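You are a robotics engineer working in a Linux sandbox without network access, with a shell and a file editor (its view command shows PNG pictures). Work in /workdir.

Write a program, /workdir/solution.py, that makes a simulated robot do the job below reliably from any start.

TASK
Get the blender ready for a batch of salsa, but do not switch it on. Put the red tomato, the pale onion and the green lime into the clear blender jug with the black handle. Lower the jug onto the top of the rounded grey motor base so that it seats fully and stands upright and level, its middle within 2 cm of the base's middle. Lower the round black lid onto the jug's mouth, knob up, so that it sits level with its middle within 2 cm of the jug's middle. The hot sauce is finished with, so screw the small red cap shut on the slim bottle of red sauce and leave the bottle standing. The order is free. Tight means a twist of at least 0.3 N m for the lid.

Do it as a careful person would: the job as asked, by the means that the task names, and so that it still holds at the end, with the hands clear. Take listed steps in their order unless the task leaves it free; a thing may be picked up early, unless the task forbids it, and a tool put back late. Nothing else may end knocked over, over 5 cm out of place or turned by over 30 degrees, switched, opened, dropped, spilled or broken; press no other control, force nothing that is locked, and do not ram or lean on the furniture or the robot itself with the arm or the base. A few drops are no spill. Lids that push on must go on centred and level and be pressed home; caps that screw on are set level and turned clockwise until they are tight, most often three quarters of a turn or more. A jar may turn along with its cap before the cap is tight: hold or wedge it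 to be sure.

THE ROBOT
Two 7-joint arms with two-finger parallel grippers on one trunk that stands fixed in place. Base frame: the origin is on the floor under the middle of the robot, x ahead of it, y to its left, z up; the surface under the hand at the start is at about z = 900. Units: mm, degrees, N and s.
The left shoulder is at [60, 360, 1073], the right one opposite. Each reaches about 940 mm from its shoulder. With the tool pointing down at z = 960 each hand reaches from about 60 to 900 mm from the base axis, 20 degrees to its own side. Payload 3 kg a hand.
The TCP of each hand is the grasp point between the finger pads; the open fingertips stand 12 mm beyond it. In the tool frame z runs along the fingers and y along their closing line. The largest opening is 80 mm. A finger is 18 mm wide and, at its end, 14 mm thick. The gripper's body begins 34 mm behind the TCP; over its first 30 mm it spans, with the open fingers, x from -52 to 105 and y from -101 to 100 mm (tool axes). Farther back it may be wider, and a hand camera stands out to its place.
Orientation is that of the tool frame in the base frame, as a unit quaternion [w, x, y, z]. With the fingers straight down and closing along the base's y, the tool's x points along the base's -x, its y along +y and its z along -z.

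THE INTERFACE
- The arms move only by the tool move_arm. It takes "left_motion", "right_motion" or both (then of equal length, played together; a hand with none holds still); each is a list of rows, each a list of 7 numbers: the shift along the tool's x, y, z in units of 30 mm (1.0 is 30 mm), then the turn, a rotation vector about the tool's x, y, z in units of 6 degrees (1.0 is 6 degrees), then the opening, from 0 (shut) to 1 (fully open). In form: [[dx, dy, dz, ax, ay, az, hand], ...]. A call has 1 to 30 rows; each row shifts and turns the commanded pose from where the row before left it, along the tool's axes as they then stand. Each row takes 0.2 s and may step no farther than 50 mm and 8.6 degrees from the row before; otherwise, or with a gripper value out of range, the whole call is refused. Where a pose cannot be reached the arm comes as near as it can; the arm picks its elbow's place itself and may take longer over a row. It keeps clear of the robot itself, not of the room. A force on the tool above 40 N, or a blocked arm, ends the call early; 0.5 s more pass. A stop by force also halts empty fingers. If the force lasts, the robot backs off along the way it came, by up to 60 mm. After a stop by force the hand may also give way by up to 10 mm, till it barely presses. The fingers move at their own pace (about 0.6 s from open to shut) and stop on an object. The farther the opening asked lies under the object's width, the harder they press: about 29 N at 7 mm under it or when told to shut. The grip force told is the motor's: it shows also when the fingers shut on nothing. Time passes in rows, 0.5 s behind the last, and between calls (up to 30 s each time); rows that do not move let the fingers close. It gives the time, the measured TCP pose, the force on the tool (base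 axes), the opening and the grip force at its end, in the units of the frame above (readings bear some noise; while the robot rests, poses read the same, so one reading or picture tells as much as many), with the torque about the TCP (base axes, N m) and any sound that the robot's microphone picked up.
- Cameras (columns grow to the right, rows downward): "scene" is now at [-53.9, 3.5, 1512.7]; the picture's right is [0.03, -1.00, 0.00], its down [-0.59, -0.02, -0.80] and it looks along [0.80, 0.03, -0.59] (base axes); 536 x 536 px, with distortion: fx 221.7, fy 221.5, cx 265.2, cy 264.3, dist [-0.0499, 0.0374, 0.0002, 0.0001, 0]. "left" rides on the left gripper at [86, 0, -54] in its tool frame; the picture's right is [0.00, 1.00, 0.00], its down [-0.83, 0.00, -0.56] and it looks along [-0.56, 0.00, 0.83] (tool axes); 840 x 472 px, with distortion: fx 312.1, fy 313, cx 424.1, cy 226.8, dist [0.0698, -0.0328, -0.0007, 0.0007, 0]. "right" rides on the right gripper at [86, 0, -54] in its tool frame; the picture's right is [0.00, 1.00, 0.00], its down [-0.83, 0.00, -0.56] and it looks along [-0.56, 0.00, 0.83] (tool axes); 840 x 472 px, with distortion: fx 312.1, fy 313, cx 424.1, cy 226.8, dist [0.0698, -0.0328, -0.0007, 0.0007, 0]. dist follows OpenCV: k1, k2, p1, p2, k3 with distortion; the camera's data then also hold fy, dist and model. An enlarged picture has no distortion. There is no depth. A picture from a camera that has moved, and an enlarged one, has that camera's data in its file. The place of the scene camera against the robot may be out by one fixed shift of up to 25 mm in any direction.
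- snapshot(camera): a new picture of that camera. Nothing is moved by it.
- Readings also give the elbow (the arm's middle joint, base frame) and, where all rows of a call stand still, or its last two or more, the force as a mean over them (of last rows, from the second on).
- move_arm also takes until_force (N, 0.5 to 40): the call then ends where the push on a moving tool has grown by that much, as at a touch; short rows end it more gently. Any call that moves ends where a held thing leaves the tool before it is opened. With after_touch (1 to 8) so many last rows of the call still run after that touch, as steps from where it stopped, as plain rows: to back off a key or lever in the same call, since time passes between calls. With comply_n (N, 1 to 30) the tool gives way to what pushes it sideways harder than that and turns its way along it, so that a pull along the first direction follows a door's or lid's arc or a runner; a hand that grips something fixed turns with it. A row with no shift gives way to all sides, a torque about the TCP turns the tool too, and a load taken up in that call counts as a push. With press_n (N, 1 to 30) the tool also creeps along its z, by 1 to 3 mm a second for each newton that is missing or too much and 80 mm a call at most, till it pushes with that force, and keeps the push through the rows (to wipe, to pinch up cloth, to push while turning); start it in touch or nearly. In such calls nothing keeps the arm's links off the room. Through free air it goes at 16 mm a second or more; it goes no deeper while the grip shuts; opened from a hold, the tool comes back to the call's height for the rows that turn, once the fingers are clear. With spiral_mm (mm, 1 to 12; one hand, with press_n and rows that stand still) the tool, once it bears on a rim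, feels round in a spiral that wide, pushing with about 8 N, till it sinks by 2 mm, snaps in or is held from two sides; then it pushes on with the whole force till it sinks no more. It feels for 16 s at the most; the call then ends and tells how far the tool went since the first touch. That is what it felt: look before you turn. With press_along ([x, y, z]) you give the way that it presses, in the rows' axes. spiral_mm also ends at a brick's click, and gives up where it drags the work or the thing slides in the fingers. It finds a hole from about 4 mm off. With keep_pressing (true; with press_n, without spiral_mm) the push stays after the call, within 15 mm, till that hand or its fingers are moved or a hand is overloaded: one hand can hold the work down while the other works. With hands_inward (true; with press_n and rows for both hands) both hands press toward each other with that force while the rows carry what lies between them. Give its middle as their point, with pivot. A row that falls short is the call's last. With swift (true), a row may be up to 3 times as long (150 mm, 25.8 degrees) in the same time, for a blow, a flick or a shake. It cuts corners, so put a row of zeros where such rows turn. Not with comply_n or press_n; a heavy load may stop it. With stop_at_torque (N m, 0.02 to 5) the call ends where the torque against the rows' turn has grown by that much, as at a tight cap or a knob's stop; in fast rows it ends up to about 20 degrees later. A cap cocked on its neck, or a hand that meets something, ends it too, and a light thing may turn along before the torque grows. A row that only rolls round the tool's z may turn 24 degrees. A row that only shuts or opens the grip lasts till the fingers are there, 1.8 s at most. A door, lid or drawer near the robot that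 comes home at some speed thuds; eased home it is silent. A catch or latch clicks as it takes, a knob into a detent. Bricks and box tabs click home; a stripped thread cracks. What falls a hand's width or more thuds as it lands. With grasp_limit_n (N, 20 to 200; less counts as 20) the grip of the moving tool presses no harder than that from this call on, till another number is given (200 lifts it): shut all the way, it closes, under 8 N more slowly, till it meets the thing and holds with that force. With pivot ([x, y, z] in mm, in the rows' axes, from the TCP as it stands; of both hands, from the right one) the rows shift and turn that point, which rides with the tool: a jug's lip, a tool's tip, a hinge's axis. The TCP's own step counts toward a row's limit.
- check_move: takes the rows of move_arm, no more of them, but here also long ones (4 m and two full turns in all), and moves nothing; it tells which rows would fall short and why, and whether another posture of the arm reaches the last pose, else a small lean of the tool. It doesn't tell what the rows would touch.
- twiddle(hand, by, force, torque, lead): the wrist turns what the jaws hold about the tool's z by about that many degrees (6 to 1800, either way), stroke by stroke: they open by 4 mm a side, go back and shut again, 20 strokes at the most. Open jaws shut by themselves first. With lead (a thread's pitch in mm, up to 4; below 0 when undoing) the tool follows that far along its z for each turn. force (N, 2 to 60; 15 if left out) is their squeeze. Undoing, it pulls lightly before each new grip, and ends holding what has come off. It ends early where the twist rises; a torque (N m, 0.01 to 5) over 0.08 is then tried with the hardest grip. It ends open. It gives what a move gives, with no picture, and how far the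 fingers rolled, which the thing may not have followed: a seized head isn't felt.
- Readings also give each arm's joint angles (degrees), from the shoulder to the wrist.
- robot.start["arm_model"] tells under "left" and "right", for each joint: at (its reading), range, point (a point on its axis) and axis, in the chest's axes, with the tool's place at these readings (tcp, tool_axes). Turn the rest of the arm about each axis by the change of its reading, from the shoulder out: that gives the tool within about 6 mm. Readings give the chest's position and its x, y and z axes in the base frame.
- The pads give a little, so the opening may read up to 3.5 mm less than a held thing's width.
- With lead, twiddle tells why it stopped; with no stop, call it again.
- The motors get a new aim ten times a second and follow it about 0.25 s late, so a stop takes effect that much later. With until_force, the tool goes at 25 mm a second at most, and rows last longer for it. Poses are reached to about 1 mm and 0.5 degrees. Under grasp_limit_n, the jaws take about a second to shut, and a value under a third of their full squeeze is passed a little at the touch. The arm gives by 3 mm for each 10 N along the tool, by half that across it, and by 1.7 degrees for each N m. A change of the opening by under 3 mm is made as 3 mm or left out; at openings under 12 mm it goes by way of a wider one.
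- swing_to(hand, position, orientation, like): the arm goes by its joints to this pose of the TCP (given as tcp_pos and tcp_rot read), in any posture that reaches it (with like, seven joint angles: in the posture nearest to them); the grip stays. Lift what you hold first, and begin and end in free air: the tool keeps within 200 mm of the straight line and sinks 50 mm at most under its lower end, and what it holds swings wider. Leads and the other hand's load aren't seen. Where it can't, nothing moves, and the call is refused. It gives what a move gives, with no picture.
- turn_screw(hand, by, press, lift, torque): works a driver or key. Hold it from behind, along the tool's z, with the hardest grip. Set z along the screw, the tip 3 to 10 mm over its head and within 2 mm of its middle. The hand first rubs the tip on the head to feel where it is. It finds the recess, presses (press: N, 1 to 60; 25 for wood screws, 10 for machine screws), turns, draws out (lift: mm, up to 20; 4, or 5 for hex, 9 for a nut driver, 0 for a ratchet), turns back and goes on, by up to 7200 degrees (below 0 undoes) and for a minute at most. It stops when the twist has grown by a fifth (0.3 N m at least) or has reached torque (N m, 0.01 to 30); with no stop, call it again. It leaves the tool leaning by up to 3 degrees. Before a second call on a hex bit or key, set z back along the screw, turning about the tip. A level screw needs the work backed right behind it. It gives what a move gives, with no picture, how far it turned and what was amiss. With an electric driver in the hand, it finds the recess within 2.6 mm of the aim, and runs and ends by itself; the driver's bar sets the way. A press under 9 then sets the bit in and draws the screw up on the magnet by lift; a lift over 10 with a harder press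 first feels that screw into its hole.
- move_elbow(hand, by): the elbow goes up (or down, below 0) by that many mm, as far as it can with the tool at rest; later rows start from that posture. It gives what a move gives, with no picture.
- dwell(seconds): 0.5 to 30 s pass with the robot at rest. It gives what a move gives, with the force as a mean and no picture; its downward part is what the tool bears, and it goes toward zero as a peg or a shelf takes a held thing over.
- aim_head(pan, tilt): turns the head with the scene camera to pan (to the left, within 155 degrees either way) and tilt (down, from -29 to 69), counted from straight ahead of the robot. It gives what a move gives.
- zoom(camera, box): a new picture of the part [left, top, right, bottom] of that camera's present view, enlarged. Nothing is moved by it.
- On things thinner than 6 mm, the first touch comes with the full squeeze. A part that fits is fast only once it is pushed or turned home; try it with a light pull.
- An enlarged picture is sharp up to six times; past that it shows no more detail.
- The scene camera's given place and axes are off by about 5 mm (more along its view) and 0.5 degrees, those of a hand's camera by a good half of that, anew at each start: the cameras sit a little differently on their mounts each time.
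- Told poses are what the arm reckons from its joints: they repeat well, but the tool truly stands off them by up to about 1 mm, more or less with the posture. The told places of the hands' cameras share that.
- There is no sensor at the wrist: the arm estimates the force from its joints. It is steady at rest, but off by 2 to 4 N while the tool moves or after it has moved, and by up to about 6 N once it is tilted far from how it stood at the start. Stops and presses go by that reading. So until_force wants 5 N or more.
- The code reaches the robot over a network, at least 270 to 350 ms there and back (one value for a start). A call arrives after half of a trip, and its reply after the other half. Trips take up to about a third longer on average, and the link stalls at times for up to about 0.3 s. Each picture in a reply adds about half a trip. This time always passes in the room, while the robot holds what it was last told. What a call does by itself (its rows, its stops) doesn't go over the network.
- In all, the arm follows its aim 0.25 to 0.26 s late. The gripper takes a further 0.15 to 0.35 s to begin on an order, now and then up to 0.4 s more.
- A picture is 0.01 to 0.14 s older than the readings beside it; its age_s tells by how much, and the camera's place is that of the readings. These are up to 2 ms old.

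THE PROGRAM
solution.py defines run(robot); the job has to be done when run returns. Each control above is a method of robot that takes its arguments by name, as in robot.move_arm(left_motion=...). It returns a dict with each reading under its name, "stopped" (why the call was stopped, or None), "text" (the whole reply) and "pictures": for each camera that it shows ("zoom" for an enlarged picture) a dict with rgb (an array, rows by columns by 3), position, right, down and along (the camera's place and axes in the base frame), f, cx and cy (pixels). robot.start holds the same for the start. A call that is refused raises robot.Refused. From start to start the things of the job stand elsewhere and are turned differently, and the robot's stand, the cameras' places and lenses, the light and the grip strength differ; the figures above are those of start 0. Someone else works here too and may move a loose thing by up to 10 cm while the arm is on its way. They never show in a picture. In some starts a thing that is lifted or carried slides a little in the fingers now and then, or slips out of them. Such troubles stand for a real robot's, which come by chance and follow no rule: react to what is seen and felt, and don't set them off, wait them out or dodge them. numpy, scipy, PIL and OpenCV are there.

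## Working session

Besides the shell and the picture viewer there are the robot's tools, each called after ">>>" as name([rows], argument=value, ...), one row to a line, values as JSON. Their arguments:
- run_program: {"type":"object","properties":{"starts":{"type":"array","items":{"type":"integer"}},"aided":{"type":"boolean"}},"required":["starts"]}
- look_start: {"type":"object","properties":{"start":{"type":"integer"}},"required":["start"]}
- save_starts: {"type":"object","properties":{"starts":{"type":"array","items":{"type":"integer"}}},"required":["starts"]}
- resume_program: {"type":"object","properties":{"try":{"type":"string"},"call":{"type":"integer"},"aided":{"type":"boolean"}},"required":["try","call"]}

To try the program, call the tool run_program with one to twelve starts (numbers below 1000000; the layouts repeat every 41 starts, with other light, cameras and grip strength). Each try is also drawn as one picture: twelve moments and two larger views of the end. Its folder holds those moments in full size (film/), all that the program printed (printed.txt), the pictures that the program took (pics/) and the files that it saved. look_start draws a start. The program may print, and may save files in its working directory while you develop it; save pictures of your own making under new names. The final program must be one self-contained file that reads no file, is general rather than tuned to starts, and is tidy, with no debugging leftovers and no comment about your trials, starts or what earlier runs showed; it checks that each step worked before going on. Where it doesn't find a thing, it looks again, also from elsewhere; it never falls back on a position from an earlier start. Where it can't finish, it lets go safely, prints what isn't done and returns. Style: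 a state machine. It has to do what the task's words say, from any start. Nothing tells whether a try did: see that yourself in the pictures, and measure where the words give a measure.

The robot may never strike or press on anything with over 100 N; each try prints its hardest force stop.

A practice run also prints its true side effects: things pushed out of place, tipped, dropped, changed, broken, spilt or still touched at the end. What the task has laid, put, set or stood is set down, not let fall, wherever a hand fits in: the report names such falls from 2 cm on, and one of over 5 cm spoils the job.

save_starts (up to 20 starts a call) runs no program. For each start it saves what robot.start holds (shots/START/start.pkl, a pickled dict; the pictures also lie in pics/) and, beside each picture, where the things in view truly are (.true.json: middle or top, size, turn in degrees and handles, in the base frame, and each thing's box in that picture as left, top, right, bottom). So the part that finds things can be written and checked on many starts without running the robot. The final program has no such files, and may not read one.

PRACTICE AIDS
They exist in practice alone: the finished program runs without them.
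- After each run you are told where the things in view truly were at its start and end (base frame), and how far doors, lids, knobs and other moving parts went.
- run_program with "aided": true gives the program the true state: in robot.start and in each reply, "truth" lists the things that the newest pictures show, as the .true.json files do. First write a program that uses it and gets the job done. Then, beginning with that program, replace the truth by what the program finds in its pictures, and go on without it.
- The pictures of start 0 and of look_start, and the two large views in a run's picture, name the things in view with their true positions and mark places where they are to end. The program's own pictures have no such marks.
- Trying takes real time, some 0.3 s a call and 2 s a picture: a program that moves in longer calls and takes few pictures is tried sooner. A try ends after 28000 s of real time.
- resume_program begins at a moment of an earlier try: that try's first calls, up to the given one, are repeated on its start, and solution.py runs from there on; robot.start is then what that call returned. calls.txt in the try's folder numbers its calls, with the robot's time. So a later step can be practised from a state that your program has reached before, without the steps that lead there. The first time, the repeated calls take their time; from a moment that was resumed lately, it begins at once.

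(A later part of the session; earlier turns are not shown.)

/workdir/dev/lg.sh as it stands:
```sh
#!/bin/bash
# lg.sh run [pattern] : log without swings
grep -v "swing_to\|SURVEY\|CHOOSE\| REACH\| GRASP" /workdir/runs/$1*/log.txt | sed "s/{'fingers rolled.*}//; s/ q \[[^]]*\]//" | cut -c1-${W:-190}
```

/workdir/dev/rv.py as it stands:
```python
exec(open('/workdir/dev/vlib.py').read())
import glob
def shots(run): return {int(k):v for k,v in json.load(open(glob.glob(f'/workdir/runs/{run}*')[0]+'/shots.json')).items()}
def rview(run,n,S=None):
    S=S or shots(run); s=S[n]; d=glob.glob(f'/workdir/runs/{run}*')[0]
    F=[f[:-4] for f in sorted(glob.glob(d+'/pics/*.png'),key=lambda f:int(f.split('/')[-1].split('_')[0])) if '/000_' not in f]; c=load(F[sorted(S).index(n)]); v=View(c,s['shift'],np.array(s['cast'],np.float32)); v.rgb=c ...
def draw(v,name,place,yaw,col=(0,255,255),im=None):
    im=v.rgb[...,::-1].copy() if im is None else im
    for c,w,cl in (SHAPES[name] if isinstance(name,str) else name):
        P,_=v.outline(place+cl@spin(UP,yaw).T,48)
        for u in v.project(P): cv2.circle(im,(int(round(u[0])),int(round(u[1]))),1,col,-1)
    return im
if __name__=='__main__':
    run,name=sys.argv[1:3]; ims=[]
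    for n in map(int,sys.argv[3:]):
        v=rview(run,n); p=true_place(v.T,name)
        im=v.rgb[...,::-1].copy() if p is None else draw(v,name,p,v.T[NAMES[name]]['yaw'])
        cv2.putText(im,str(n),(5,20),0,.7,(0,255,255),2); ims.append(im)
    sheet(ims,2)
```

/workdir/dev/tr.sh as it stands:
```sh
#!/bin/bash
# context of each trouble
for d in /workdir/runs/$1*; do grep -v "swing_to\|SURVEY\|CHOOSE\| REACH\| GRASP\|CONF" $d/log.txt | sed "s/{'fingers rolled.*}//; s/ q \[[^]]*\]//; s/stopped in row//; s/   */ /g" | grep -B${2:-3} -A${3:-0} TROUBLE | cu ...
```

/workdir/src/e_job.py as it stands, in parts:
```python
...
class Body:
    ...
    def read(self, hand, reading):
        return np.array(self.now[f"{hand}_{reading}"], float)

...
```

>>> run_program(starts=[29,34,35,38,20,0,1,2,3,4,5,6], aided=true)

```text
start 29: the program ran to its end; ended at 720 s after 382 calls; force stops 0; side effects: none; picture: runs/048_start29/film.png
truly, at the start (base frame, mm): tomato middle [476.0, -223.0, 925.0], turned -8.0 degrees; blender jug middle [694.0, 176.0, 1003.0], turned -90.0 degrees; onion middle [416.0, 32.0, 939.0], turned 113.0 degrees; lime middle [448.0, -111.0, 923.0], turned -27.0 degrees; blender middle [620.0, -90.0, 975.0], turned -90.0 degrees; blender lid middle [434.0, 218.0, 919.0], turned -74.0 degrees; hot sauce bottle middle [617.0, -275.0, 991.0], turned 12.0 degrees; blender drive middle [620.0, -90.0, 1046.0], turned to -0.0 degrees (shut 0.0, open 180.0); blender speed dial middle [527.0, -90.0, 985.0], turned to 0.0 degrees (shut 0.0, open 120.0); microwave time dial middle [433.0, 362.0, 1057.0], turned to 0.0 degrees (shut 0.0, open 330.0)
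truly, at the end (base frame, mm): tomato middle [630.0, -57.0, 1156.0], turned 146.0 degrees; blender jug middle [599.0, -108.0, 1153.0], turned -126.0 degrees; onion middle [595.0, -89.0, 1120.0], turned -123.0 degrees; lime middle [647.0, -105.0, 1133.0], turned -138.0 degrees; blender middle [620.0, -90.0, 975.0], turned -90.0 degrees; blender lid middle [615.0, -88.0, 1262.0], turned -80.0 degrees; hot sauce bottle middle [619.0, -276.0, 991.0], turned 6.0 degrees; microwave time dial middle [433.0, 362.0, 1057.0], turned to 0.0 degrees (shut 0.0, open 330.0); lid middle [619.0, -276.0, 1078.0], turned 1.0 degrees
truly, parts that move: blender drive turns from 0 (shut) to 180 (open) degrees: -0 at the start, -0 to -0 on the way, 0 at the end; blender speed dial turns from 0 (shut) to 120 (open) degrees: 0 at the start, 0 to 0 on the way, 0 at the end; microwave time dial turns from 0 (shut) to 330 (open) degrees: 0 at the start, 0 to 0 on the way, 0 at the end; microwave start button slides from 0 (shut) to 2 (open) mm: -0 at the start, -0 to -0 on the way, -0 at the end; right wall cupboard door turns from 0 (shut) to 108 (open) degrees: 0 at the start, 0 to 0 on the way, 0 at the end; microwave stop button slides from 0 (shut) to 2 (open) mm: -0 at the start, -0 to -0 on the way, -0 at the end; microwave door turns from 0 (shut) to 100 (open) degrees: 0 at the start, 0 to 0 on the way, 0 at the end; right steel cupboard sliding door slides from 0 (shut) to 440 (open) mm: 0 at the start, 0 to 0 on the way, 0 at the end
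carry: the lid is not in the hand
release: the lid is off the middle of the jug
The blender is ready and the sauce is shut.

start 34: the program ran to its end; ended at 407 s after 197 calls; force stops 0; side effects: none; picture: runs/048_start34/film.png
truly, at the start (base frame, mm): tomato middle [453.0, -170.0, 925.0], turned -24.0 degrees; blender jug middle [764.0, 219.0, 1003.0], turned -90.0 degrees; onion middle [603.0, -1.0, 939.0], turned 29.0 degrees; lime middle [450.0, 69.0, 923.0], turned 159.0 degrees; blender middle [807.0, -46.0, 975.0], turned 11.0 degrees; blender lid middle [517.0, 274.0, 919.0], turned -134.0 degrees; hot sauce bottle middle [647.0, -202.0, 991.0], turned 23.0 degrees
truly, at the end (base frame, mm): tomato middle [800.0, -21.0, 1162.0], turned 155.0 degrees; blender jug middle [782.0, -48.0, 1153.0], turned 177.0 degrees; onion middle [824.0, -43.0, 1119.0], turned 102.0 degrees; lime middle [771.0, -61.0, 1132.0], turned -49.0 degrees; blender middle [807.0, -46.0, 975.0], turned 11.0 degrees; blender lid middle [808.0, -49.0, 1262.0], turned -158.0 degrees; hot sauce bottle middle [649.0, -202.0, 991.0], turned 11.0 degrees; microwave time dial middle [483.0, 412.0, 1057.0], turned to 0.0 degrees (shut 0.0, open 330.0)
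truly, parts that move: microwave time dial turns from 0 (shut) to 330 (open) degrees: 0 at the start, 0 to 0 on the way, 0 at the end; microwave start button slides from 0 (shut) to 2 (open) mm: -0 at the start, -0 to -0 on the way, -0 at the end; microwave stop button slides from 0 (shut) to 2 (open) mm: -0 at the start, -0 to -0 on the way, -0 at the end; blender drive turns from 0 (shut) to 180 (open) degrees: -0 at the start, -0 to -0 on the way, -0 at the end; blender speed dial turns from 0 (shut) to 120 (open) degrees: 0 at the start, 0 to 0 on the way, 0 at the end; microwave turntable turns from 0 (shut) to 90 (open) degrees: 0 at the start, 0 to 0 on the way, 0 at the end; right steel cupboard sliding door slides from 0 (shut) to 440 (open) mm: 0 at the start, 0 to 0 on the way, 0 at the end; microwave door turns from 0 (shut) to 100 (open) degrees: 0 at the start, 0 to 0 on the way, 0 at the end
The blender is ready and the sauce is shut.

start 35: the program ran to its end; ended at 629 s after 302 calls; force stops 0; side effects: none; picture: runs/048_start35/film.png
truly, at the start (base frame, mm): tomato middle [509.0, -191.0, 925.0], turned -2.0 degrees; blender jug middle [724.0, 95.0, 1003.0], turned -90.0 degrees; onion middle [506.0, 50.0, 939.0], turned 96.0 degrees; lime middle [523.0, -110.0, 923.0], turned -21.0 degrees; blender middle [826.0, -129.0, 975.0], turned -5.0 degrees; blender lid middle [499.0, 208.0, 919.0], turned 179.0 degrees; hot sauce bottle middle [672.0, -241.0, 991.0], turned 148.0 degrees
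truly, at the end (base frame, mm): tomato middle [860.0, -129.0, 1166.0], turned 146.0 degrees; blender jug middle [840.0, -155.0, 1153.0], turned -73.0 degrees; onion middle [823.0, -121.0, 1112.0], turned 18.0 degrees; lime middle [844.0, -166.0, 1123.0], turned 102.0 degrees; blender middle [826.0, -129.0, 975.0], turned -5.0 degrees; blender lid middle [831.0, -131.0, 1262.0], turned 151.0 degrees; hot sauce bottle middle [673.0, -241.0, 991.0], turned 164.0 degrees; microwave time dial middle [483.0, 361.0, 1057.0], turned to 0.0 degrees (shut 0.0, open 330.0)
truly, parts that move: microwave time dial turns from 0 (shut) to 330 (open) degrees: 0 at the start, 0 to 0 on the way, 0 at the end; blender drive turns from 0 (shut) to 180 (open) degrees: -0 at the start, -0 to -0 on the way, -0 at the end; blender speed dial turns from 0 (shut) to 120 (open) degrees: 0 at the start, 0 to 0 on the way, 0 at the end; microwave start button slides from 0 (shut) to 2 (open) mm: -0 at the start, -0 to -0 on the way, -0 at the end; microwave stop button slides from 0 (shut) to 2 (open) mm: -0 at the start, -0 to -0 on the way, -0 at the end; microwave turntable turns from 0 (shut) to 90 (open) degrees: 0 at the start, 0 to 0 on the way, 0 at the end; right steel cupboard sliding door slides from 0 (shut) to 440 (open) mm: 0 at the start, 0 to 0 on the way, 0 at the end; microwave door turns from 0 (shut) to 100 (open) degrees: 0 at the start, 0 to 0 on the way, 0 at the end
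carry: the motor base has moved
carry: the onion is not in the hand
release: the bottle is not where it was expected
The blender is ready and the sauce is shut.

start 38: the program ran to its end; ended at 534 s after 254 calls; force stops 0; side effects: none; picture: runs/048_start38/film.png
truly, at the start (base frame, mm): tomato middle [402.0, -255.0, 925.0], turned 140.0 degrees; blender jug middle [753.0, 148.0, 1003.0], turned -90.0 degrees; onion middle [421.0, 1.0, 939.0], turned -25.0 degrees; lime middle [486.0, -141.0, 923.0], turned 177.0 degrees; blender middle [656.0, -93.0, 975.0], turned -7.0 degrees; blender lid middle [520.0, 178.0, 919.0], turned -160.0 degrees; hot sauce bottle middle [789.0, -208.0, 991.0], turned -177.0 degrees; microwave time dial middle [433.0, 362.0, 1057.0], turned to 0.0 degrees (shut 0.0, open 330.0); blender drive middle [656.0, -93.0, 1046.0], turned to -0.0 degrees (shut 0.0, open 180.0); blender speed dial middle [644.0, -185.0, 985.0], turned to 0.0 degrees (shut 0.0, open 120.0); microwave start button middle [442.0, 340.0, 949.0], slid to -0.0 (shut 0.0, open 2.0)
truly, at the end (base frame, mm): tomato middle [658.0, -91.0, 1176.0], turned 3.0 degrees; blender jug middle [634.0, -105.0, 1153.0], turned -151.0 degrees; onion middle [644.0, -109.0, 1119.0], turned 129.0 degrees; lime middle [672.0, -59.0, 1133.0], turned -28.0 degrees; blender middle [656.0, -93.0, 975.0], turned -7.0 degrees; blender lid middle [656.0, -95.0, 1262.0], turned -151.0 degrees; hot sauce bottle middle [767.0, -226.0, 991.0], turned 152.0 degrees; microwave time dial middle [433.0, 362.0, 1057.0], turned to 0.0 degrees (shut 0.0, open 330.0)
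truly, parts that move: microwave time dial turns from 0 (shut) to 330 (open) degrees: 0 at the start, 0 to 0 on the way, 0 at the end; blender drive turns from 0 (shut) to 180 (open) degrees: -0 at the start, -0 to -0 on the way, 0 at the end; blender speed dial turns from 0 (shut) to 120 (open) degrees: 0 at the start, 0 to 0 on the way, 0 at the end; microwave start button slides from 0 (shut) to 2 (open) mm: -0 at the start, -0 to -0 on the way, -0 at the end; microwave stop button slides from 0 (shut) to 2 (open) mm: -0 at the start, -0 to -0 on the way, -0 at the end; microwave door turns from 0 (shut) to 100 (open) degrees: 0 at the start, 0 to 0 on the way, 0 at the end; microwave turntable turns from 0 (shut) to 90 (open) degrees: 0 at the start, 0 to 0 on the way, 0 at the end; right steel cupboard sliding door slides from 0 (shut) to 440 (open) mm: 0 at the start, 0 to 0 on the way, 0 at the end
The blender is ready and the sauce is shut.

start 20: the program ran to its end; ended at 520 s after 255 calls; force stops 0; side effects: none; picture: runs/048_start20/film.png
truly, at the start (base frame, mm): tomato middle [451.0, -173.0, 925.0], turned 5.0 degrees; blender jug middle [795.0, 233.0, 1003.0], turned -90.0 degrees; onion middle [394.0, 140.0, 939.0], turned 155.0 degrees; lime middle [409.0, 7.0, 923.0], turned 9.0 degrees; blender middle [678.0, -29.0, 975.0], turned -91.0 degrees; blender lid middle [431.0, 319.0, 919.0], turned 87.0 degrees; hot sauce bottle middle [493.0, -27.0, 991.0], turned -23.0 degrees; microwave time dial middle [383.0, 462.0, 1057.0], turned to 0.0 degrees (shut 0.0, open 330.0); blender drive middle [678.0, -29.0, 1046.0], turned to -0.0 degrees (shut 0.0, open 180.0); blender speed dial middle [585.0, -28.0, 985.0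], turned to 0.0 degrees (shut 0.0, open 120.0)
truly, at the end (base frame, mm): tomato middle [704.0, -42.0, 1162.0], turned 160.0 degrees; blender jug middle [669.0, -51.0, 1153.0], turned -114.0 degrees; onion middle [674.0, -46.0, 1119.0], turned -26.0 degrees; lime middle [690.0, 7.0, 1134.0], turned -180.0 degrees; blender middle [678.0, -29.0, 975.0], turned -91.0 degrees; blender lid middle [680.0, -29.0, 1262.0], turned 63.0 degrees; hot sauce bottle middle [492.0, -29.0, 991.0], turned -23.0 degrees; microwave time dial middle [383.0, 462.0, 1057.0], turned to 0.0 degrees (shut 0.0, open 330.0)
truly, parts that move: microwave time dial turns from 0 (shut) to 330 (open) degrees: 0 at the start, 0 to 0 on the way, 0 at the end; blender drive turns from 0 (shut) to 180 (open) degrees: -0 at the start, -0 to -0 on the way, -0 at the end; blender speed dial turns from 0 (shut) to 120 (open) degrees: 0 at the start, 0 to 0 on the way, 0 at the end; microwave start button slides from 0 (shut) to 2 (open) mm: -0 at the start, -0 to -0 on the way, -0 at the end; microwave stop button slides from 0 (shut) to 2 (open) mm: -0 at the start, -0 to -0 on the way, -0 at the end; microwave door turns from 0 (shut) to 100 (open) degrees: 0 at the start, 0 to 0 on the way, 0 at the end; right steel cupboard sliding door slides from 0 (shut) to 440 (open) mm: 0 at the start, 0 to 0 on the way, 0 at the end; microwave turntable turns from 0 (shut) to 90 (open) degrees: 0 at the start, 0 to 0 on the way, 0 at the end
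carry: the jug is not in the hand
reach: the jug is not where it was expected
reach: the jug is not where it was expected
The blender is ready and the sauce is shut.

start 0: the program ran to its end; ended at 476 s after 239 calls; force stops 0; side effects: none; picture: runs/048_start0/film.png
truly, at the start (base frame, mm): tomato middle [522.0, -209.0, 925.0], turned 128.0 degrees; blender jug middle [663.0, 152.0, 1003.0], turned -90.0 degrees; onion middle [499.0, 9.0, 939.0], turned -109.0 degrees; lime middle [491.0, -109.0, 923.0], turned -28.0 degrees; blender middle [706.0, -102.0, 975.0], turned -101.0 degrees; blender lid middle [495.0, 204.0, 919.0], turned 97.0 degrees; hot sauce bottle middle [815.0, -246.0, 991.0], turned 56.0 degrees; microwave time dial middle [483.0, 362.0, 1057.0], turned to 0.0 degrees (shut 0.0, open 330.0)
truly, at the end (base frame, mm): tomato middle [716.0, -124.0, 1158.0], turned -67.0 degrees; blender jug middle [683.0, -115.0, 1153.0], turned -139.0 degrees; onion middle [679.0, -96.0, 1119.0], turned 20.0 degrees; lime middle [737.0, -85.0, 1134.0], turned 141.0 degrees; blender middle [706.0, -102.0, 975.0], turned -101.0 degrees; blender lid middle [701.0, -98.0, 1262.0], turned 95.0 degrees; hot sauce bottle middle [821.0, -251.0, 991.0], turned 58.0 degrees; microwave time dial middle [483.0, 362.0, 1057.0], turned to 0.0 degrees (shut 0.0, open 330.0)
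truly, parts that move: microwave time dial turns from 0 (shut) to 330 (open) degrees: 0 at the start, 0 to 0 on the way, 0 at the end; blender drive turns from 0 (shut) to 180 (open) degrees: -0 at the start, -0 to -0 on the way, -0 at the end; blender speed dial turns from 0 (shut) to 120 (open) degrees: 0 at the start, 0 to 0 on the way, 0 at the end; microwave start button slides from 0 (shut) to 2 (open) mm: -0 at the start, -0 to -0 on the way, -0 at the end; microwave stop button slides from 0 (shut) to 2 (open) mm: -0 at the start, -0 to -0 on the way, -0 at the end; microwave door turns from 0 (shut) to 100 (open) degrees: 0 at the start, 0 to 0 on the way, 0 at the end; microwave turntable turns from 0 (shut) to 90 (open) degrees: 0 at the start, 0 to 0 on the way, 0 at the end; right steel cupboard sliding door slides from 0 (shut) to 440 (open) mm: 0 at the start, 0 to 0 on the way, 0 at the end
The blender is ready and the sauce is shut.

start 1: the program ran to its end; ended at 418 s after 197 calls; force stops 0; side effects: none; picture: runs/048_start1/film.png
truly, at the start (base frame, mm): tomato middle [425.0, -241.0, 925.0], turned -66.0 degrees; blender jug middle [797.0, 130.0, 1003.0], turned -90.0 degrees; onion middle [404.0, -11.0, 939.0], turned -176.0 degrees; lime middle [478.0, -122.0, 923.0], turned 122.0 degrees; blender middle [620.0, -90.0, 975.0], turned -90.0 degrees; blender lid middle [514.0, 198.0, 919.0], turned 134.0 degrees; hot sauce bottle middle [597.0, -217.0, 991.0], turned -92.0 degrees; blender drive middle [620.0, -90.0, 1046.0], turned to -0.0 degrees (shut 0.0, open 180.0); blender speed dial middle [527.0, -90.0, 985.0], turned to 0.0 degrees (shut 0.0, open 120.0); microwave time dial middle [433.0, 361.0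, 1057.0], turned to 0.0 degrees (shut 0.0, open 330.0)
truly, at the end (base frame, mm): tomato middle [591.0, -89.0, 1170.0], turned 80.0 degrees; blender jug middle [601.0, -107.0, 1153.0], turned -143.0 degrees; onion middle [619.0, -63.0, 1120.0], turned 14.0 degrees; lime middle [616.0, -127.0, 1133.0], turned -18.0 degrees; blender middle [620.0, -90.0, 975.0], turned -90.0 degrees; blender lid middle [620.0, -92.0, 1262.0], turned 99.0 degrees; hot sauce bottle middle [597.0, -214.0, 991.0], turned -101.0 degrees; microwave time dial middle [433.0, 361.0, 1057.0], turned to 0.0 degrees (shut 0.0, open 330.0); lid middle [597.0, -214.0, 1078.0], turned -4.0 degrees
truly, parts that move: blender drive turns from 0 (shut) to 180 (open) degrees: -0 at the start, -0 to -0 on the way, 0 at the end; blender speed dial turns from 0 (shut) to 120 (open) degrees: 0 at the start, 0 to 0 on the way, 0 at the end; microwave time dial turns from 0 (shut) to 330 (open) degrees: 0 at the start, 0 to 0 on the way, 0 at the end; microwave start button slides from 0 (shut) to 2 (open) mm: -0 at the start, -0 to -0 on the way, -0 at the end; microwave stop button slides from 0 (shut) to 2 (open) mm: -0 at the start, -0 to -0 on the way, -0 at the end; right steel cupboard sliding door slides from 0 (shut) to 440 (open) mm: 0 at the start, 0 to 0 on the way, 0 at the end; microwave door turns from 0 (shut) to 100 (open) degrees: 0 at the start, 0 to 0 on the way, 0 at the end; microwave turntable turns from 0 (shut) to 90 (open) degrees: 0 at the start, 0 to 0 on the way, 0 at the end
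The blender is ready and the sauce is shut.

start 2: the program ran to its end; ended at 612 s after 286 calls; force stops 0; side effects: tomato on the floor; picture: runs/048_start2/film.png
truly, at the start (base frame, mm): tomato middle [458.0, -250.0, 925.0], turned 164.0 degrees; blender jug middle [864.0, 96.0, 1003.0], turned -90.0 degrees; onion middle [455.0, 1.0, 939.0], turned -18.0 degrees; lime middle [464.0, -118.0, 923.0], turned -161.0 degrees; blender middle [643.0, -15.0, 975.0], turned -172.0 degrees; blender lid middle [690.0, 227.0, 919.0], turned 74.0 degrees; hot sauce bottle middle [656.0, -225.0, 991.0], turned 105.0 degrees; microwave time dial middle [483.0, 362.0, 1057.0], turned to 0.0 degrees (shut 0.0, open 330.0); blender drive middle [643.0, -15.0, 1046.0], turned to -2.2 degrees (shut 0.0, open 180.0)
truly, at the end (base frame, mm): tomato middle [737.0, -311.0, 24.0], turned -9.0 degrees; blender jug middle [622.0, -30.0, 1153.0], turned -156.0 degrees; onion middle [628.0, -31.0, 1119.0], turned -81.0 degrees; lime middle [674.0, -2.0, 1138.0], turned -37.0 degrees; blender middle [643.0, -15.0, 975.0], turned -172.0 degrees; blender lid middle [646.0, -16.0, 1262.0], turned 76.0 degrees; hot sauce bottle middle [657.0, -224.0, 991.0], turned 103.0 degrees; microwave time dial middle [483.0, 362.0, 1057.0], turned to 0.0 degrees (shut 0.0, open 330.0)
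truly, parts that move: microwave time dial turns from 0 (shut) to 330 (open) degrees: 0 at the start, 0 to 0 on the way, 0 at the end; blender drive turns from 0 (shut) to 180 (open) degrees: -2.2 at the start, -2.2 to -2.2 on the way, -2.2 at the end; microwave start button slides from 0 (shut) to 2 (open) mm: -0 at the start, -0 to -0 on the way, -0 at the end; blender speed dial turns from 0 (shut) to 120 (open) degrees: 0 at the start, 0 to 0 on the way, 0 at the end; microwave stop button slides from 0 (shut) to 2 (open) mm: -0 at the start, -0 to -0 on the way, -0 at the end; microwave door turns from 0 (shut) to 100 (open) degrees: 0 at the start, 0 to 0 on the way, 0 at the end; right steel cupboard sliding door slides from 0 (shut) to 440 (open) mm: 0 at the start, 0 to 0 on the way, 0 at the end; microwave turntable turns from 0 (shut) to 90 (open) degrees: 0 at the start, 0 to 0 on the way, 0 at the end
carry: the tomato is not in the hand
The tomato is nowhere to be seen.
The tomato is nowhere to be seen.
The tomato is nowhere to be seen.
The tomato is nowhere to be seen.
reach: the lid is not where it was expected
reach: the lid is not where it was expected
Not done: the tomato is not in the jug.

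start 3: the program ran to its end; ended at 399 s after 191 calls; force stops 0; side effects: none; picture: runs/048_start3/film.png
truly, at the start (base frame, mm): tomato middle [522.0, -309.0, 925.0], turned 118.0 degrees; blender jug middle [755.0, 132.0, 1003.0], turned -90.0 degrees; onion middle [466.0, -51.0, 939.0], turned -173.0 degrees; lime middle [558.0, -6.0, 923.0], turned -8.0 degrees; blender middle [715.0, -138.0, 975.0], turned -78.0 degrees; blender lid middle [539.0, 177.0, 919.0], turned 118.0 degrees; hot sauce bottle middle [510.0, -179.0, 991.0], turned 79.0 degrees; microwave time dial middle [483.0, 311.0, 1057.0], turned to 0.0 degrees (shut 0.0, open 330.0); blender drive middle [715.0, -138.0, 1046.0], turned to -0.0 degrees (shut 0.0, open 180.0); blender speed dial middle [624.0, -158.0, 985.0], turned to 0.0 degrees (shut 0.0, open 120.0); microwave start button middle [492.0, 289.0, 949.0], slid to -0.0 (shut 0.0, open 2.0)
truly, at the end (base frame, mm): tomato middle [728.0, -114.0, 1165.0], turned -116.0 degrees; blender jug middle [704.0, -162.0, 1153.0], turned -121.0 degrees; onion middle [739.0, -146.0, 1119.0], turned -87.0 degrees; lime middle [681.0, -128.0, 1138.0], turned 16.0 degrees; blender middle [715.0, -138.0, 975.0], turned -78.0 degrees; blender lid middle [716.0, -139.0, 1262.0], turned 87.0 degrees; hot sauce bottle middle [511.0, -182.0, 991.0], turned 77.0 degrees; microwave time dial middle [483.0, 311.0, 1057.0], turned to 0.0 degrees (shut 0.0, open 330.0); lid middle [511.0, -182.0, 1077.0], turned -29.0 degrees
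truly, parts that move: microwave time dial turns from 0 (shut) to 330 (open) degrees: 0 at the start, 0 to 0 on the way, 0 at the end; blender drive turns from 0 (shut) to 180 (open) degrees: -0 at the start, -0 to -0 on the way, 0 at the end; blender speed dial turns from 0 (shut) to 120 (open) degrees: 0 at the start, 0 to 0 on the way, 0 at the end; microwave start button slides from 0 (shut) to 2 (open) mm: -0 at the start, -0 to -0 on the way, -0 at the end; microwave stop button slides from 0 (shut) to 2 (open) mm: -0 at the start, -0 to -0 on the way, -0 at the end; microwave turntable turns from 0 (shut) to 90 (open) degrees: 0 at the start, 0 to 0 on the way, 0 at the end; microwave door turns from 0 (shut) to 100 (open) degrees: 0 at the start, 0 to 0 on the way, 0 at the end; right steel cupboard sliding door slides from 0 (shut) to 440 (open) mm: 0 at the start, 0 to 0 on the way, 0 at the end
The blender is ready and the sauce is shut.

start 4: the program ran to its end; ended at 544 s after 265 calls; force stops 0; side effects: none; picture: runs/048_start4/film.png
truly, at the start (base frame, mm): tomato middle [544.0, -231.0, 925.0], turned -29.0 degrees; blender jug middle [633.0, 187.0, 1003.0], turned -90.0 degrees; onion middle [444.0, 58.0, 939.0], turned 157.0 degrees; lime middle [469.0, -58.0, 923.0], turned -149.0 degrees; blender middle [726.0, -57.0, 975.0], turned -82.0 degrees; blender lid middle [454.0, 204.0, 919.0], turned 176.0 degrees; hot sauce bottle middle [565.0, -119.0, 991.0], turned -120.0 degrees; microwave time dial middle [433.0, 362.0, 1057.0], turned to 0.0 degrees (shut 0.0, open 330.0); microwave start button middle [442.0, 340.0, 949.0], slid to -0.0 (shut 0.0, open 2.0); microwave stop button middle [442.0, 384.0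, 949.0], slid to -0.0 (shut 0.0, open 2.0); blender speed dial middle [634.0, -69.0, 985.0], turned to 0.0 degrees (shut 0.0, open 120.0); blender drive middle [726.0, -57.0, 1046.0], turned to -0.0 degrees (shut 0.0, open 180.0)
truly, at the end (base frame, mm): tomato middle [734.0, -58.0, 1175.0], turned 141.0 degrees; blender jug middle [724.0, -83.0, 1153.0], turned -91.0 degrees; onion middle [746.0, -67.0, 1119.0], turned -55.0 degrees; lime middle [695.0, -36.0, 1140.0], turned 74.0 degrees; blender middle [726.0, -57.0, 975.0], turned -82.0 degrees; blender lid middle [724.0, -57.0, 1262.0], turned 138.0 degrees; hot sauce bottle middle [566.0, -122.0, 991.0], turned -115.0 degrees; microwave time dial middle [433.0, 362.0, 1057.0], turned to 0.0 degrees (shut 0.0, open 330.0)
truly, parts that move: microwave time dial turns from 0 (shut) to 330 (open) degrees: 0 at the start, 0 to 0 on the way, 0 at the end; microwave start button slides from 0 (shut) to 2 (open) mm: -0 at the start, -0 to -0 on the way, -0 at the end; microwave stop button slides from 0 (shut) to 2 (open) mm: -0 at the start, -0 to -0 on the way, -0 at the end; blender speed dial turns from 0 (shut) to 120 (open) degrees: 0 at the start, 0 to 0 on the way, 0 at the end; blender drive turns from 0 (shut) to 180 (open) degrees: -0 at the start, -0 to -0 on the way, 0 at the end; microwave door turns from 0 (shut) to 100 (open) degrees: 0 at the start, 0 to 0 on the way, 0 at the end; microwave turntable turns from 0 (shut) to 90 (open) degrees: 0 at the start, 0 to 0 on the way, 0 at the end; right steel cupboard sliding door slides from 0 (shut) to 440 (open) mm: 0 at the start, 0 to 0 on the way, 0 at the end
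The blender is ready and the sauce is shut.

start 5: the program ran to its end; ended at 393 s after 187 calls; force stops 0; side effects: none; picture: runs/048_start5/film.png
truly, at the start (base frame, mm): tomato middle [402.0, -164.0, 925.0], turned -137.0 degrees; blender jug middle [865.0, 87.0, 1003.0], turned -90.0 degrees; onion middle [438.0, 109.0, 939.0], turned 127.0 degrees; lime middle [401.0, -26.0, 923.0], turned -130.0 degrees; blender middle [660.0, 100.0, 975.0], turned -9.0 degrees; blender lid middle [462.0, 276.0, 919.0], turned 77.0 degrees; hot sauce bottle middle [530.0, -223.0, 991.0], turned -3.0 degrees; blender drive middle [660.0, 100.0, 1046.0], turned to -0.6 degrees (shut 0.0, open 180.0); microwave time dial middle [433.0, 411.0, 1057.0], turned to 0.0 degrees (shut 0.0, open 330.0); blender speed dial middle [645.0, 9.0, 985.0], turned to 0.0 degrees (shut 0.0, open 120.0)
truly, at the end (base frame, mm): tomato middle [659.0, 96.0, 1174.0], turned 72.0 degrees; blender jug middle [660.0, 72.0, 1153.0], turned -83.0 degrees; onion middle [645.0, 114.0, 1119.0], turned -25.0 degrees; lime middle [678.0, 65.0, 1129.0], turned 54.0 degrees; blender middle [660.0, 100.0, 975.0], turned -9.0 degrees; blender lid middle [657.0, 96.0, 1262.0], turned 85.0 degrees; hot sauce bottle middle [529.0, -225.0, 991.0], turned 1.0 degrees; microwave time dial middle [433.0, 411.0, 1057.0], turned to 0.0 degrees (shut 0.0, open 330.0); lid middle [529.0, -225.0, 1077.0], turned 3.0 degrees
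truly, parts that move: blender drive turns from 0 (shut) to 180 (open) degrees: -0.6 at the start, -0.6 to -0.6 on the way, -0.6 at the end; microwave time dial turns from 0 (shut) to 330 (open) degrees: 0 at the start, 0 to 0 on the way, 0 at the end; blender speed dial turns from 0 (shut) to 120 (open) degrees: 0 at the start, 0 to 0 on the way, 0 at the end; microwave start button slides from 0 (shut) to 2 (open) mm: -0 at the start, -0 to -0 on the way, -0 at the end; microwave stop button slides from 0 (shut) to 2 (open) mm: -0 at the start, -0 to -0 on the way, -0 at the end; right steel cupboard sliding door slides from 0 (shut) to 440 (open) mm: 0 at the start, 0 to 0 on the way, 0 at the end; microwave door turns from 0 (shut) to 100 (open) degrees: 0 at the start, 0 to 0 on the way, 0 at the end; microwave turntable turns from 0 (shut) to 90 (open) degrees: 0 at the start, 0 to 0 on the way, 0 at the end
The blender is ready and the sauce is shut.

start 6: the program ran to its end; ended at 394 s after 190 calls; force stops 0; side effects: none; picture: runs/048_start6/film.png
truly, at the start (base frame, mm): tomato middle [449.0, -232.0, 925.0], turned -123.0 degrees; blender jug middle [746.0, 134.0, 1003.0], turned -90.0 degrees; onion middle [522.0, -3.0, 939.0], turned -179.0 degrees; lime middle [566.0, -140.0, 923.0], turned 123.0 degrees; blender middle [754.0, -132.0, 975.0], turned -169.0 degrees; blender lid middle [460.0, 150.0, 919.0], turned 35.0 degrees; hot sauce bottle middle [557.0, -285.0, 991.0], turned 133.0 degrees; microwave time dial middle [433.0, 311.0, 1057.0], turned to 0.0 degrees (shut 0.0, open 330.0); microwave start button middle [442.0, 289.0, 949.0], slid to -0.0 (shut 0.0, open 2.0); blender drive middle [754.0,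 -132.0, 1046.0], turned to -0.0 degrees (shut 0.0, open 180.0); microwave stop button middle [442.0, 333.0, 949.0], slid to -0.0 (shut 0.0, open 2.0)
truly, at the end (base frame, mm): tomato middle [761.0, -134.0, 1171.0], turned 56.0 degrees; blender jug middle [756.0, -158.0, 1153.0], turned -95.0 degrees; onion middle [738.0, -141.0, 1119.0], turned -3.0 degrees; lime middle [793.0, -123.0, 1131.0], turned -79.0 degrees; blender middle [754.0, -132.0, 975.0], turned -169.0 degrees; blender lid middle [758.0, -134.0, 1262.0], turned -2.0 degrees; hot sauce bottle middle [556.0, -287.0, 991.0], turned 124.0 degrees; microwave time dial middle [433.0, 311.0, 1057.0], turned to 0.0 degrees (shut 0.0, open 330.0); lid middle [556.0, -287.0, 1078.0], turned -13.0 degrees; microwave door middle [458.0, 556.0, 1051.0], turned to 0.0 degrees (shut 0.0, open 100.0)
truly, parts that move: microwave time dial turns from 0 (shut) to 330 (open) degrees: 0 at the start, 0 to 0 on the way, 0 at the end; microwave start button slides from 0 (shut) to 2 (open) mm: -0 at the start, -0 to -0 on the way, -0 at the end; blender drive turns from 0 (shut) to 180 (open) degrees: -0 at the start, -0 to -0 on the way, 0 at the end; microwave stop button slides from 0 (shut) to 2 (open) mm: -0 at the start, -0 to -0 on the way, -0 at the end; microwave door turns from 0 (shut) to 100 (open) degrees: 0 at the start, 0 to 0 on the way, 0 at the end; blender speed dial turns from 0 (shut) to 120 (open) degrees: 0 at the start, 0 to 0 on the way, 0 at the end; microwave turntable turns from 0 (shut) to 90 (open) degrees: 0 at the start, 0 to 0 on the way, 0 at the end; right steel cupboard sliding door slides from 0 (shut) to 440 (open) mm: 0 at the start, 0 to 0 on the way, 0 at the end
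The blender is ready and the sauce is shut.
```

```bash
cd /workdir; W=190 dev/lg.sh 048_start2/ 2>/dev/null | head -0; grep -v "swing_to\|SURVEY\|CHOOSE\| REACH\| GRASP" runs/048_start2/log.txt | sed "s/ q \[[^]]*\]//; s/{'fingers rolled.*}//" | grep -A34 "PLAN .* tomato ->" | cut -c1-230 | head -48; cat dev/fr.sh
```

```text
 78  164.6 PLAN jug tomato -> jug right cost 38 lean 0.0 place [ 459.  -253.8  923. ] end [ 645.8  -19.5 1261.1] cpu 2
 81  173.3     move_arm right [ 459.1 -253.7 1013. ] op 79.5 gf 0.1 F [ 0.1 -1.4  1. ]    
 82  173.3   SEE tomato 0.69 at [ 457.2 -251.   900. ] moved [-1.8  2.9  0. ] err [-0.8 -1.   0. ] tilt 0
 83  177.2     move_arm right [ 456.8 -251.9  953.3] op 79.5 gf 0.0 F [ 0.8 -1.8  0.2]    
 84  177.2   SEE tomato 0.57 at [ 456.1 -251.   900. ] moved [-1.  0.  0.] err [-1.9 -1.   0. ] tilt 0
 85  180.2     move_arm right [ 456.  -250.8  923. ] op 79.5 gf 0.0 F [-0.7 -1.7  0.1]    
 86  180.2   SEE tomato 0.73 at [ 454.9 -251.   900. ] moved [-1.3  0.   0. ] err [-3.1 -1.   0. ] tilt 0
 87  182.2     move_arm right [ 456.2 -250.7  922.7] op 64.2 gf 1.7 F [-0.1 -1.9 -0.1]    
 88  183.4     move_arm right [ 456.2 -250.7  922.7] op 64.0 gf 1.7 F [-0.1 -2.  -0.1]    
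 89  184.7     move_arm right [ 456.2 -250.7  922.8] op 68.2 gf 0.2 F [ 0.  -1.9 -0.2]    
 90  186.2     move_arm right [ 456.2 -250.7  922.8] op 63.7 gf 2.2 F [-0.1 -1.9 -0.1]    
 91  187.5     move_arm right [ 456.2 -250.7  922.8] op 63.7 gf 2.7 F [ 0.  -2.  -0.1]    
 91  187.5 CARRY
 92  188.9     move_arm right [ 455.7 -250.9  945.7] op 63.7 gf 2.2 F [-0.1 -1.7 -1.9]    
 93  193.7     move_arm right [ 457.6 -253.4 1310.3] op 63.7 gf 2.6 F [-0.9 -1.7 -2.5]    
 94  199.5     move_arm right [ 581.2  -78.3 1311. ] op 53.3 gf 0.1 F [-0.6 -1.9 -0.9]  stopped in row 26 (right hand): the held thing left the tool; the commanded pose is now the measured one  
 95  200.7     move_arm right [ 580.8  -77.9 1310.8] op 63.4 gf 0.1 F [-0.4 -1.4 -0.3]    ['heard: thud, thud']
 95  200.7 TROUBLE carry the tomato is not in the hand
 95  200.7 RECOVER
 96  202.4     move_arm right [ 580.9  -77.8 1310.8] op 80.0 gf 0.1 F [-0.3 -1.4 -0.4]    
 97  203.5     move_arm right [ 580.9  -77.9 1310.8] op 80.0 gf 0.0 F [-0.4 -1.4 -0.4]    
100  206.9   SEARCH tomato 2 0.15 [ 717.8 -242.3  900. ] true [ 737. -311.   -8.]
100  206.9   SEE in jug tomato 0.12
100  206.9   SEE in jug tomato 0.01
100  206.9   FOUND tomato[-282   60  908] lid[-1 -2  0] jug[0 0 0] base[ 0 -3  0] bottle[-3 -3  0] cap@[ 751 -254  900] lost {'tomato'}
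100  206.9   CONF tomato 0.01 tomato 0.00 lid 0.61 lid 0.26 jug 0.58 jug 0.60 bottle 0.00 bottle 0.55 cap 0.69 cap 0.82
102  211.8   SEARCH tomato 1 0.30 [ 693.8 -246.2  900. ] true [ 737. -311.   -8.]
102  211.8   SEE in jug tomato 0.02
102  211.8   FOUND tomato[-282   60  908] lid[-1 -2  0] jug[0 0 0] base[ 0 -3  0] bottle[-3 -3  0] cap@[ 751 -254  900] lost {'tomato'}
102  211.8   CONF tomato 0.00
105  218.1   SEARCH tomato 1 0.27 [ 729.8 -267.3  900. ] true [ 737. -311.   -8.]
105  218.1   SEE in jug tomato 0.02
105  218.1   FOUND tomato[-282   60  908] lid[-1 -2  0] jug[0 0 0] base[ 0 -3  0] bottle[-3 -3  0] cap[ 1 -4  0] lost {'tomato'}
105  218.1   CONF tomato 0.00
109  225.6   SEARCH tomato 1 0.22 [ 681.  -252.3  900. ] true [ 737. -311.   -8.]
#!/bin/bash
for d in /workdir/runs/$1_start*; do echo -n "${d##*_start}: "; awk '/PLAN .* (tomato|lime|onion) ->/{p=1} /PLAN/&&!/(tomato|lime|onion) ->/{p=0} p' $d/log.txt | awk '/PLAN/{printf " [%s %s]", $5,$12} /GRASP/{g=1} /CARRY/{g=0} /TROUBLE/{printf " TROUBLE"} g&&/move_arm/{match($0,/op [0-9.]+ gf [-0-9.]+/); split(substr($0,RSTART,RLENGTH),a," "); if(a[4]>0.3)printf " %s/%s", a[2],a[4]} END{print ""}'; done
```

```bash
cd /workdir; for s in 29 35 20; do W=150 dev/tr.sh 048_start$s 5; done; grep -B4 "TROUBLE reach the lid" runs/048_start2/log.txt | cut -c1-150
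```

```text
29| 215 443.1 SEE lid 0.72 at [436.2 219.4 900. ] moved [0.3 0.3 0. ] err [2.2 1.4 0. ] tilt 0
29| 216 446.0 move_arm right [436.3 218.7 940. ] op 49.9 gf 32.8 F [ 0.4 2.1 -1.6] 
29| 216 446.0 CARRY
29| 217 447.4 move_arm right [436.1 218.8 962. ] op 39.8 gf 0.1 F [ 1.1 1.7 -3. ] 3 (right hand): the held thing left the tool; the commanded pose is now 
29| 218 448.6 move_arm right [436.1 218.8 961.8] op 0.0 gf 25.5 F [ 1. 1.7 -3.1] 
29| 218 448.6 TROUBLE carry the lid is not in the hand
29| --
29| 331 635.2 move_arm right [ 611.9 -85.8 1287.5] op 49.5 gf 32.3 F [0.9 2.7 1.3] 11 (right hand): the force on the tool changed by as much as was asked;
29| 331 635.2 RELEASE
29| 332 636.9 move_arm right [ 611.9 -85.8 1287.6] op 77.6 gf 0.0 F [-0.4 2.2 0.5] 
29| 333 638.9 move_arm right [ 601. -91.8 1346.5] op 77.6 gf 0.1 F [ 2.2 2.1 -2.1] 
29| 334 638.9 SEE lid 0.60 at [ 611.2 -86.3 1243. ] moved [-0.7 -0.7 0. ] err [1.2 0.7 0. ] tilt 0
29| 334 638.9 TROUBLE release the lid is off the middle of the jug
35|  17 58.2 SEE base 0.45 at [807.5 -62.1 900. ] moved [0.5 0.2 0. ] err [-18.5 66.9 0. ] tilt 0
35|  17 58.2 SEE base 0.43 at [886.8 -46.2 900. ] moved [-10.2 11.7 0. ] err [60.8 82.8 0. ] tilt 0
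35|  17 58.2 SEE base 0.38 at [733.9 -93. 900. ] moved [ 2.2 -1. 0. ] err [-92.1 36. 0. ] tilt 0
35|  17 58.2 SEARCH base 1 0.88 [ 704.4 -165. 900. ] true [ 826. -129. 900.]
35|  17 58.2 SEE base 0.32 at [ 698.9 -161.1 900. ] moved [-5.5 3.8 0. ] err [-127.1 -32.1 0. ] tilt 0
35|  17 58.2 TROUBLE carry the motor base has moved
35| --
35|  66 149.8 CARRY
35|  67 151.7 move_arm right [506.2 51. 965.9] op 71.0 gf 27.1 F [-2.7 1.3 -3.3] 
35|  68 156.8 move_arm right [ 369.5 -80.3 1318.4] op 69.8 gf 23.4 F [ 0.1 1.3 -4.4] 
35|  69 161.4 move_arm right [ 656.4 -113.6 1318.7] op 64.5 gf 0.1 F [-2.4 0.1 0.6] 20 (right hand): the held thing left the tool; the commanded pose is n
35|  70 162.7 move_arm right [ 656.3 -113.9 1318.5] op 64.5 gf 0.1 F [-2.2 -0.5 0. ] 
35|  70 162.7 TROUBLE carry the onion is not in the hand
35| --
35| 270 580.7 move_arm right [ 671.9 -240.9 1061.7] op 21.7 gf 35.4 F [-0.5 0.2 -1.9] 10 (right hand): the force on the tool changed by as much as was ask
35| 270 580.7 RELEASE
35| 271 582.5 move_arm right [ 672.1 -240.9 1061.5] op 55.8 gf 0.3 F [-0.6 0.2 -0.1] 
35| 272 584.8 move_arm right [ 662.1 -233.7 1120.5] op 55.8 gf 0.1 F [-0.7 -0.9 -2.1] 
35| 273 584.8 SEE cap on 0.73 at [ 697.2 -215. 900. ] moved [25.2 25.9 0. ] err [-0.8 -6. 0. ] tilt 1
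35| 273 584.8 TROUBLE release the bottle is not where it was expected
20|  97 218.9 SEE jug hanging 0.63 at [774.8 254.9 918.6] lean 6.6 middle err [-0.3 1.2 2.3] tilt 5
20|  98 221.2 move_arm left [ 734.3 224.8 1098.1] op 2.9 gf 38.0 F [ 0.3 -0.7 -4.8] 
20|  99 221.2 SEE base 0.93 at [679.2 -29.8 900. ] moved [3.5 0.2 0. ] err [ 1.2 -0.8 0. ] tilt 0
20| 100 223.6 move_arm left [ 674.1 235.2 1146.7] op 0.0 gf 29.4 F [ 0.5 -1.3 0.6] 5 (left hand): the held thing left the tool; the commanded pose is now 
20| 101 224.8 move_arm left [ 674.3 235.2 1146.3] op 0.0 gf 29.4 F [ 0.2 -1.1 0.7] 
20| 101 224.8 TROUBLE carry the jug is not in the hand
20| --
20| 105 232.9 move_arm left [ 309.7 329.7 1399.7] op 80.0 gf 0.1 F [ 0. -0.6 1.5] 
20| 107 232.9 FOUND tomato[-3 -2 0] lime[-1 -1 0] onion[ 0 -2 0] lid[-2 -1 0] jug[25 -5 0] base[-2 -1 0] bottle[ 2 -1 0] lost set()
20| 107 232.9 PLAN cap jug -> base left cost 28 lean 0.0 place [ 715.5 249.8 1078. ] end [ 609.6 -23. 1228. ] cpu 4
20| 110 245.2 move_arm left [ 715.6 249.8 1167.7] op 40.0 gf 0.1 F [-0.6 0. 0.5] 
20| 111 245.2 SEE jug rim E 0.23 at [771.7 263.7 900. ] moved [-10.3 13.9 0. ] err [14.4 9.1 0. ] tilt 0
20| 111 245.2 TROUBLE reach the jug is not where it was expected
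20| --
20| 115 253.5 move_arm left [ 310. 330.4 1400.2] op 80.0 gf 0.0 F [-1.2 -0.7 0.9] 
20| 117 253.5 FOUND tomato[-3 -2 0] lime[-1 -1 0] onion[ 0 -2 0] lid[-2 -1 0] jug[18 -6 0] base[-2 -1 0] bottle[ 2 -1 0] lost set()
20| 117 253.5 PLAN cap jug -> base left cost 24 lean -10.0 place [ 710.2 236.9 1081.3] end [ 613.3 -53. 1231.3] cpu 4
20| 120 265.2 move_arm left [ 707.3 252.3 1169.8] op 40.0 gf 0.0 F [-0.6 0.4 0.9] 
20| 121 265.2 SEE jug rim E 0.30 at [760.5 252.4 900. ] moved [-15.2 3.9 0. ] err [ 3.2 -2.2 0. ] tilt 0
20| 121 265.2 TROUBLE reach the jug is not where it was expected
233  492.6     move_arm right [ 669.   201.7 1024.9] op 79.5 gf 0.1 F [-0.1 -1.6 -0.4] q [ 62  51 -34  61  34  56 -21]   {'fingers rolled': 256.0, 'st
234  492.6   SEE lid 0.46 at [686.3 225.  900. ] moved [-2.3  0.   0. ] err [-3.7 -2.   0. ] tilt 0
235  496.7     move_arm right [680.2 216.2 970.2] op 79.5 gf 0.1 F [ 0.5 -1.2 -0.1] q [ 59  58 -31  55  35  54 -21]   {'fingers rolled': 256.0, 'strok
236  496.7   SEE lid 0.32 at [693.3 238.  900. ] moved [ 7. 13.  0.] err [ 3.3 11.   0. ] tilt 0
236  496.7 TROUBLE reach the lid is not where it was expected
--
247  530.6     move_arm left [ 673.4  204.7 1025.2] op 79.5 gf 0.1 F [-0.4  1.4  1.3] q [ 49  18 -34 108 -12  54  84]   {'fingers rolled': 256.0, 'str
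248  530.6   SEE lid 0.50 at [690.9 222.9 900. ] moved [ 2.3 -8.   0. ] err [ 0.9 -4.1  0. ] tilt 0
249  534.5     move_arm left [685.6 214.3 969.3] op 79.5 gf 0.1 F [-0.8  1.4  2. ] q [ 46  24 -32 109 -10  47  83]   {'fingers rolled': 256.0, 'stroke
250  534.5   SEE lid 0.38 at [691.4 237.1 900. ] moved [ 0.5 14.3  0. ] err [ 1.4 10.1  0. ] tilt 0
250  534.5 TROUBLE reach the lid is not where it was expected
```

```bash
cd /workdir; grep -H -B1 "left the tool" runs/0[34]*/log.txt | grep -v "^--" | sed "s/ q \[[^]]*\]//; s/{'fingers rolled.*}//; s/runs.//; s/.log.txt//; s/stopped in //; s/(.*hand): the held.*//; s/   */ /g" | grep "row" | awk '{print}' | cut -c1-120 | head -50; python3 - <<'E'
import sys; sys.argv=['x']
exec(open('/workdir/dev/rv.py').read().split("if __name__")[0])
ims=[]
for n in (234,236,248,250):
    v=rview('048_start2',n) if 0 else None
E
ls -d runs/048_start2*; sed -i "s|glob.glob(f'/workdir/runs/{run}\*')\[0\]|sorted(glob.glob(f'/workdir/runs/{run}*'))[0]|g" dev/rv.py; python3 dev/rv.py 048_start2 lid 234 236 248 250
```

```text
038_start10:206 425.7 move_arm right [ 495.2 -237.9 922.9] op 62.9 gf 0.1 F [-0.4 -1. 0.9] row 2 
038_start12:165 346.3 move_arm left [ 396. -171.7 923.2] op 63.4 gf 3.1 F [0.2 0. 0.4] row 2 
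038_start13: 87 198.7 move_arm right [ 535.8 -238.1 922.6] op 63.0 gf 2.7 F [-0.6 -0.9 0.8] row 2 
038_start7:215 464.7 move_arm right [ 437.2 233.8 1031.6] op 0.0 gf 32.5 F [ 0.6 0.5 -0.2] row 5 
039_start20:166 371.8 move_arm right [ 397.6 8.7 1140.9] op 0.0 gf 28.6 F [0.3 0. 1.2] row 13 
039_start20:186 405.0 move_arm left [ 487.8 157.4 1041.4] op 0.0 gf 29.1 F [-0.1 -0.4 0.4] row 7 
039_start25: 95 215.7 move_arm right [ 446.2 -270.5 923. ] op 63.4 gf 3.6 F [-2. 1.8 0.4] row 2 
039_start27: 93 219.0 move_arm right [ 505.4 -248.5 922.8] op 62.9 gf 4.3 F [ 0.1 -0.1 0.5] row 2 
039_start28:237 498.3 move_arm right [ 487.6 -317.4 922.9] op 63.8 gf 1.2 F [ 0.4 -0.2 -0.1] row 2 
047_start31:160 370.4 move_arm right [ 541.1 -240.2 922.3] op 58.8 gf 17.0 F [-0.8 -2.4 -0.2] row 2 
047_start32:143 293.2 move_arm left [ 362. 579.2 1283.4] op 37.4 gf 0.1 F [ 1. -1.7 0.7] row 17 
047_start35:1301 2008.9 move_arm right [ 644.4 127.5 1215.9] op 0.0 gf 27.2 F [-1. 0.9 -1.7] row 8 
047_start35:1424 2252.3 move_arm right [ 598.7 16.3 1321.4] op 0.0 gf 0.0 F [-2.7 -1. -2.6] row 11 
047_start36:123 259.8 move_arm right [ 548.2 -229.2 924. ] op 63.4 gf 3.2 F [ 0.2 -0.6 2.7] row 2 
047_start38:522 1067.3 move_arm left [ 400.2 -254.2 923.3] op 63.6 gf 1.0 F [ 0.6 0.1 -0.9] row 2 
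047_start39: 92 206.7 move_arm right [ 471.3 -317.2 923.1] op 64.0 gf 2.0 F [ 0.5 -0.5 -1.5] row 2 
047_start40:159 349.5 move_arm left [ 478.5 -210.1 923.2] op 61.1 gf 19.8 F [ 0.6 -0.7 0.1] row 2 
048_start2: 94 199.5 move_arm right [ 581.2 -78.3 1311. ] op 53.3 gf 0.1 F [-0.6 -1.9 -0.9] row 26 
048_start20:100 223.6 move_arm left [ 674.1 235.2 1146.7] op 0.0 gf 29.4 F [ 0.5 -1.3 0.6] row 5 
048_start20:212 435.9 move_arm right [ 449.9 -173.2 923.3] op 62.9 gf 3.6 F [-1.2 0.5 -0.2] row 2 
048_start29:177 373.9 move_arm right [ 475.9 -223.6 923.7] op 58.9 gf 16.1 F [-0.7 3.4 -0.9] row 2 
048_start29:217 447.4 move_arm right [436.1 218.8 962. ] op 39.8 gf 0.1 F [ 1.1 1.7 -3. ] row 3 
048_start35: 69 161.4 move_arm right [ 656.4 -113.6 1318.7] op 64.5 gf 0.1 F [-2.4 0.1 0.6] row 20 
048_start4: 94 208.5 move_arm right [ 543.4 -231.6 922.6] op 62.6 gf 1.2 F [-0.5 -0.7 2.2] row 2 
048_start5: 86 184.6 move_arm left [ 399.3 -164.3 922.8] op 63.3 gf 3.6 F [ 1.6 -0.8 0.8] row 2 
048_start6: 93 194.9 move_arm right [ 447.5 -231.6 922.8] op 61.0 gf 5.7 F [ 1.6 -1. 2.2] row 2 
runs/048_start2
runs/048_start20
runs/048_start29
```

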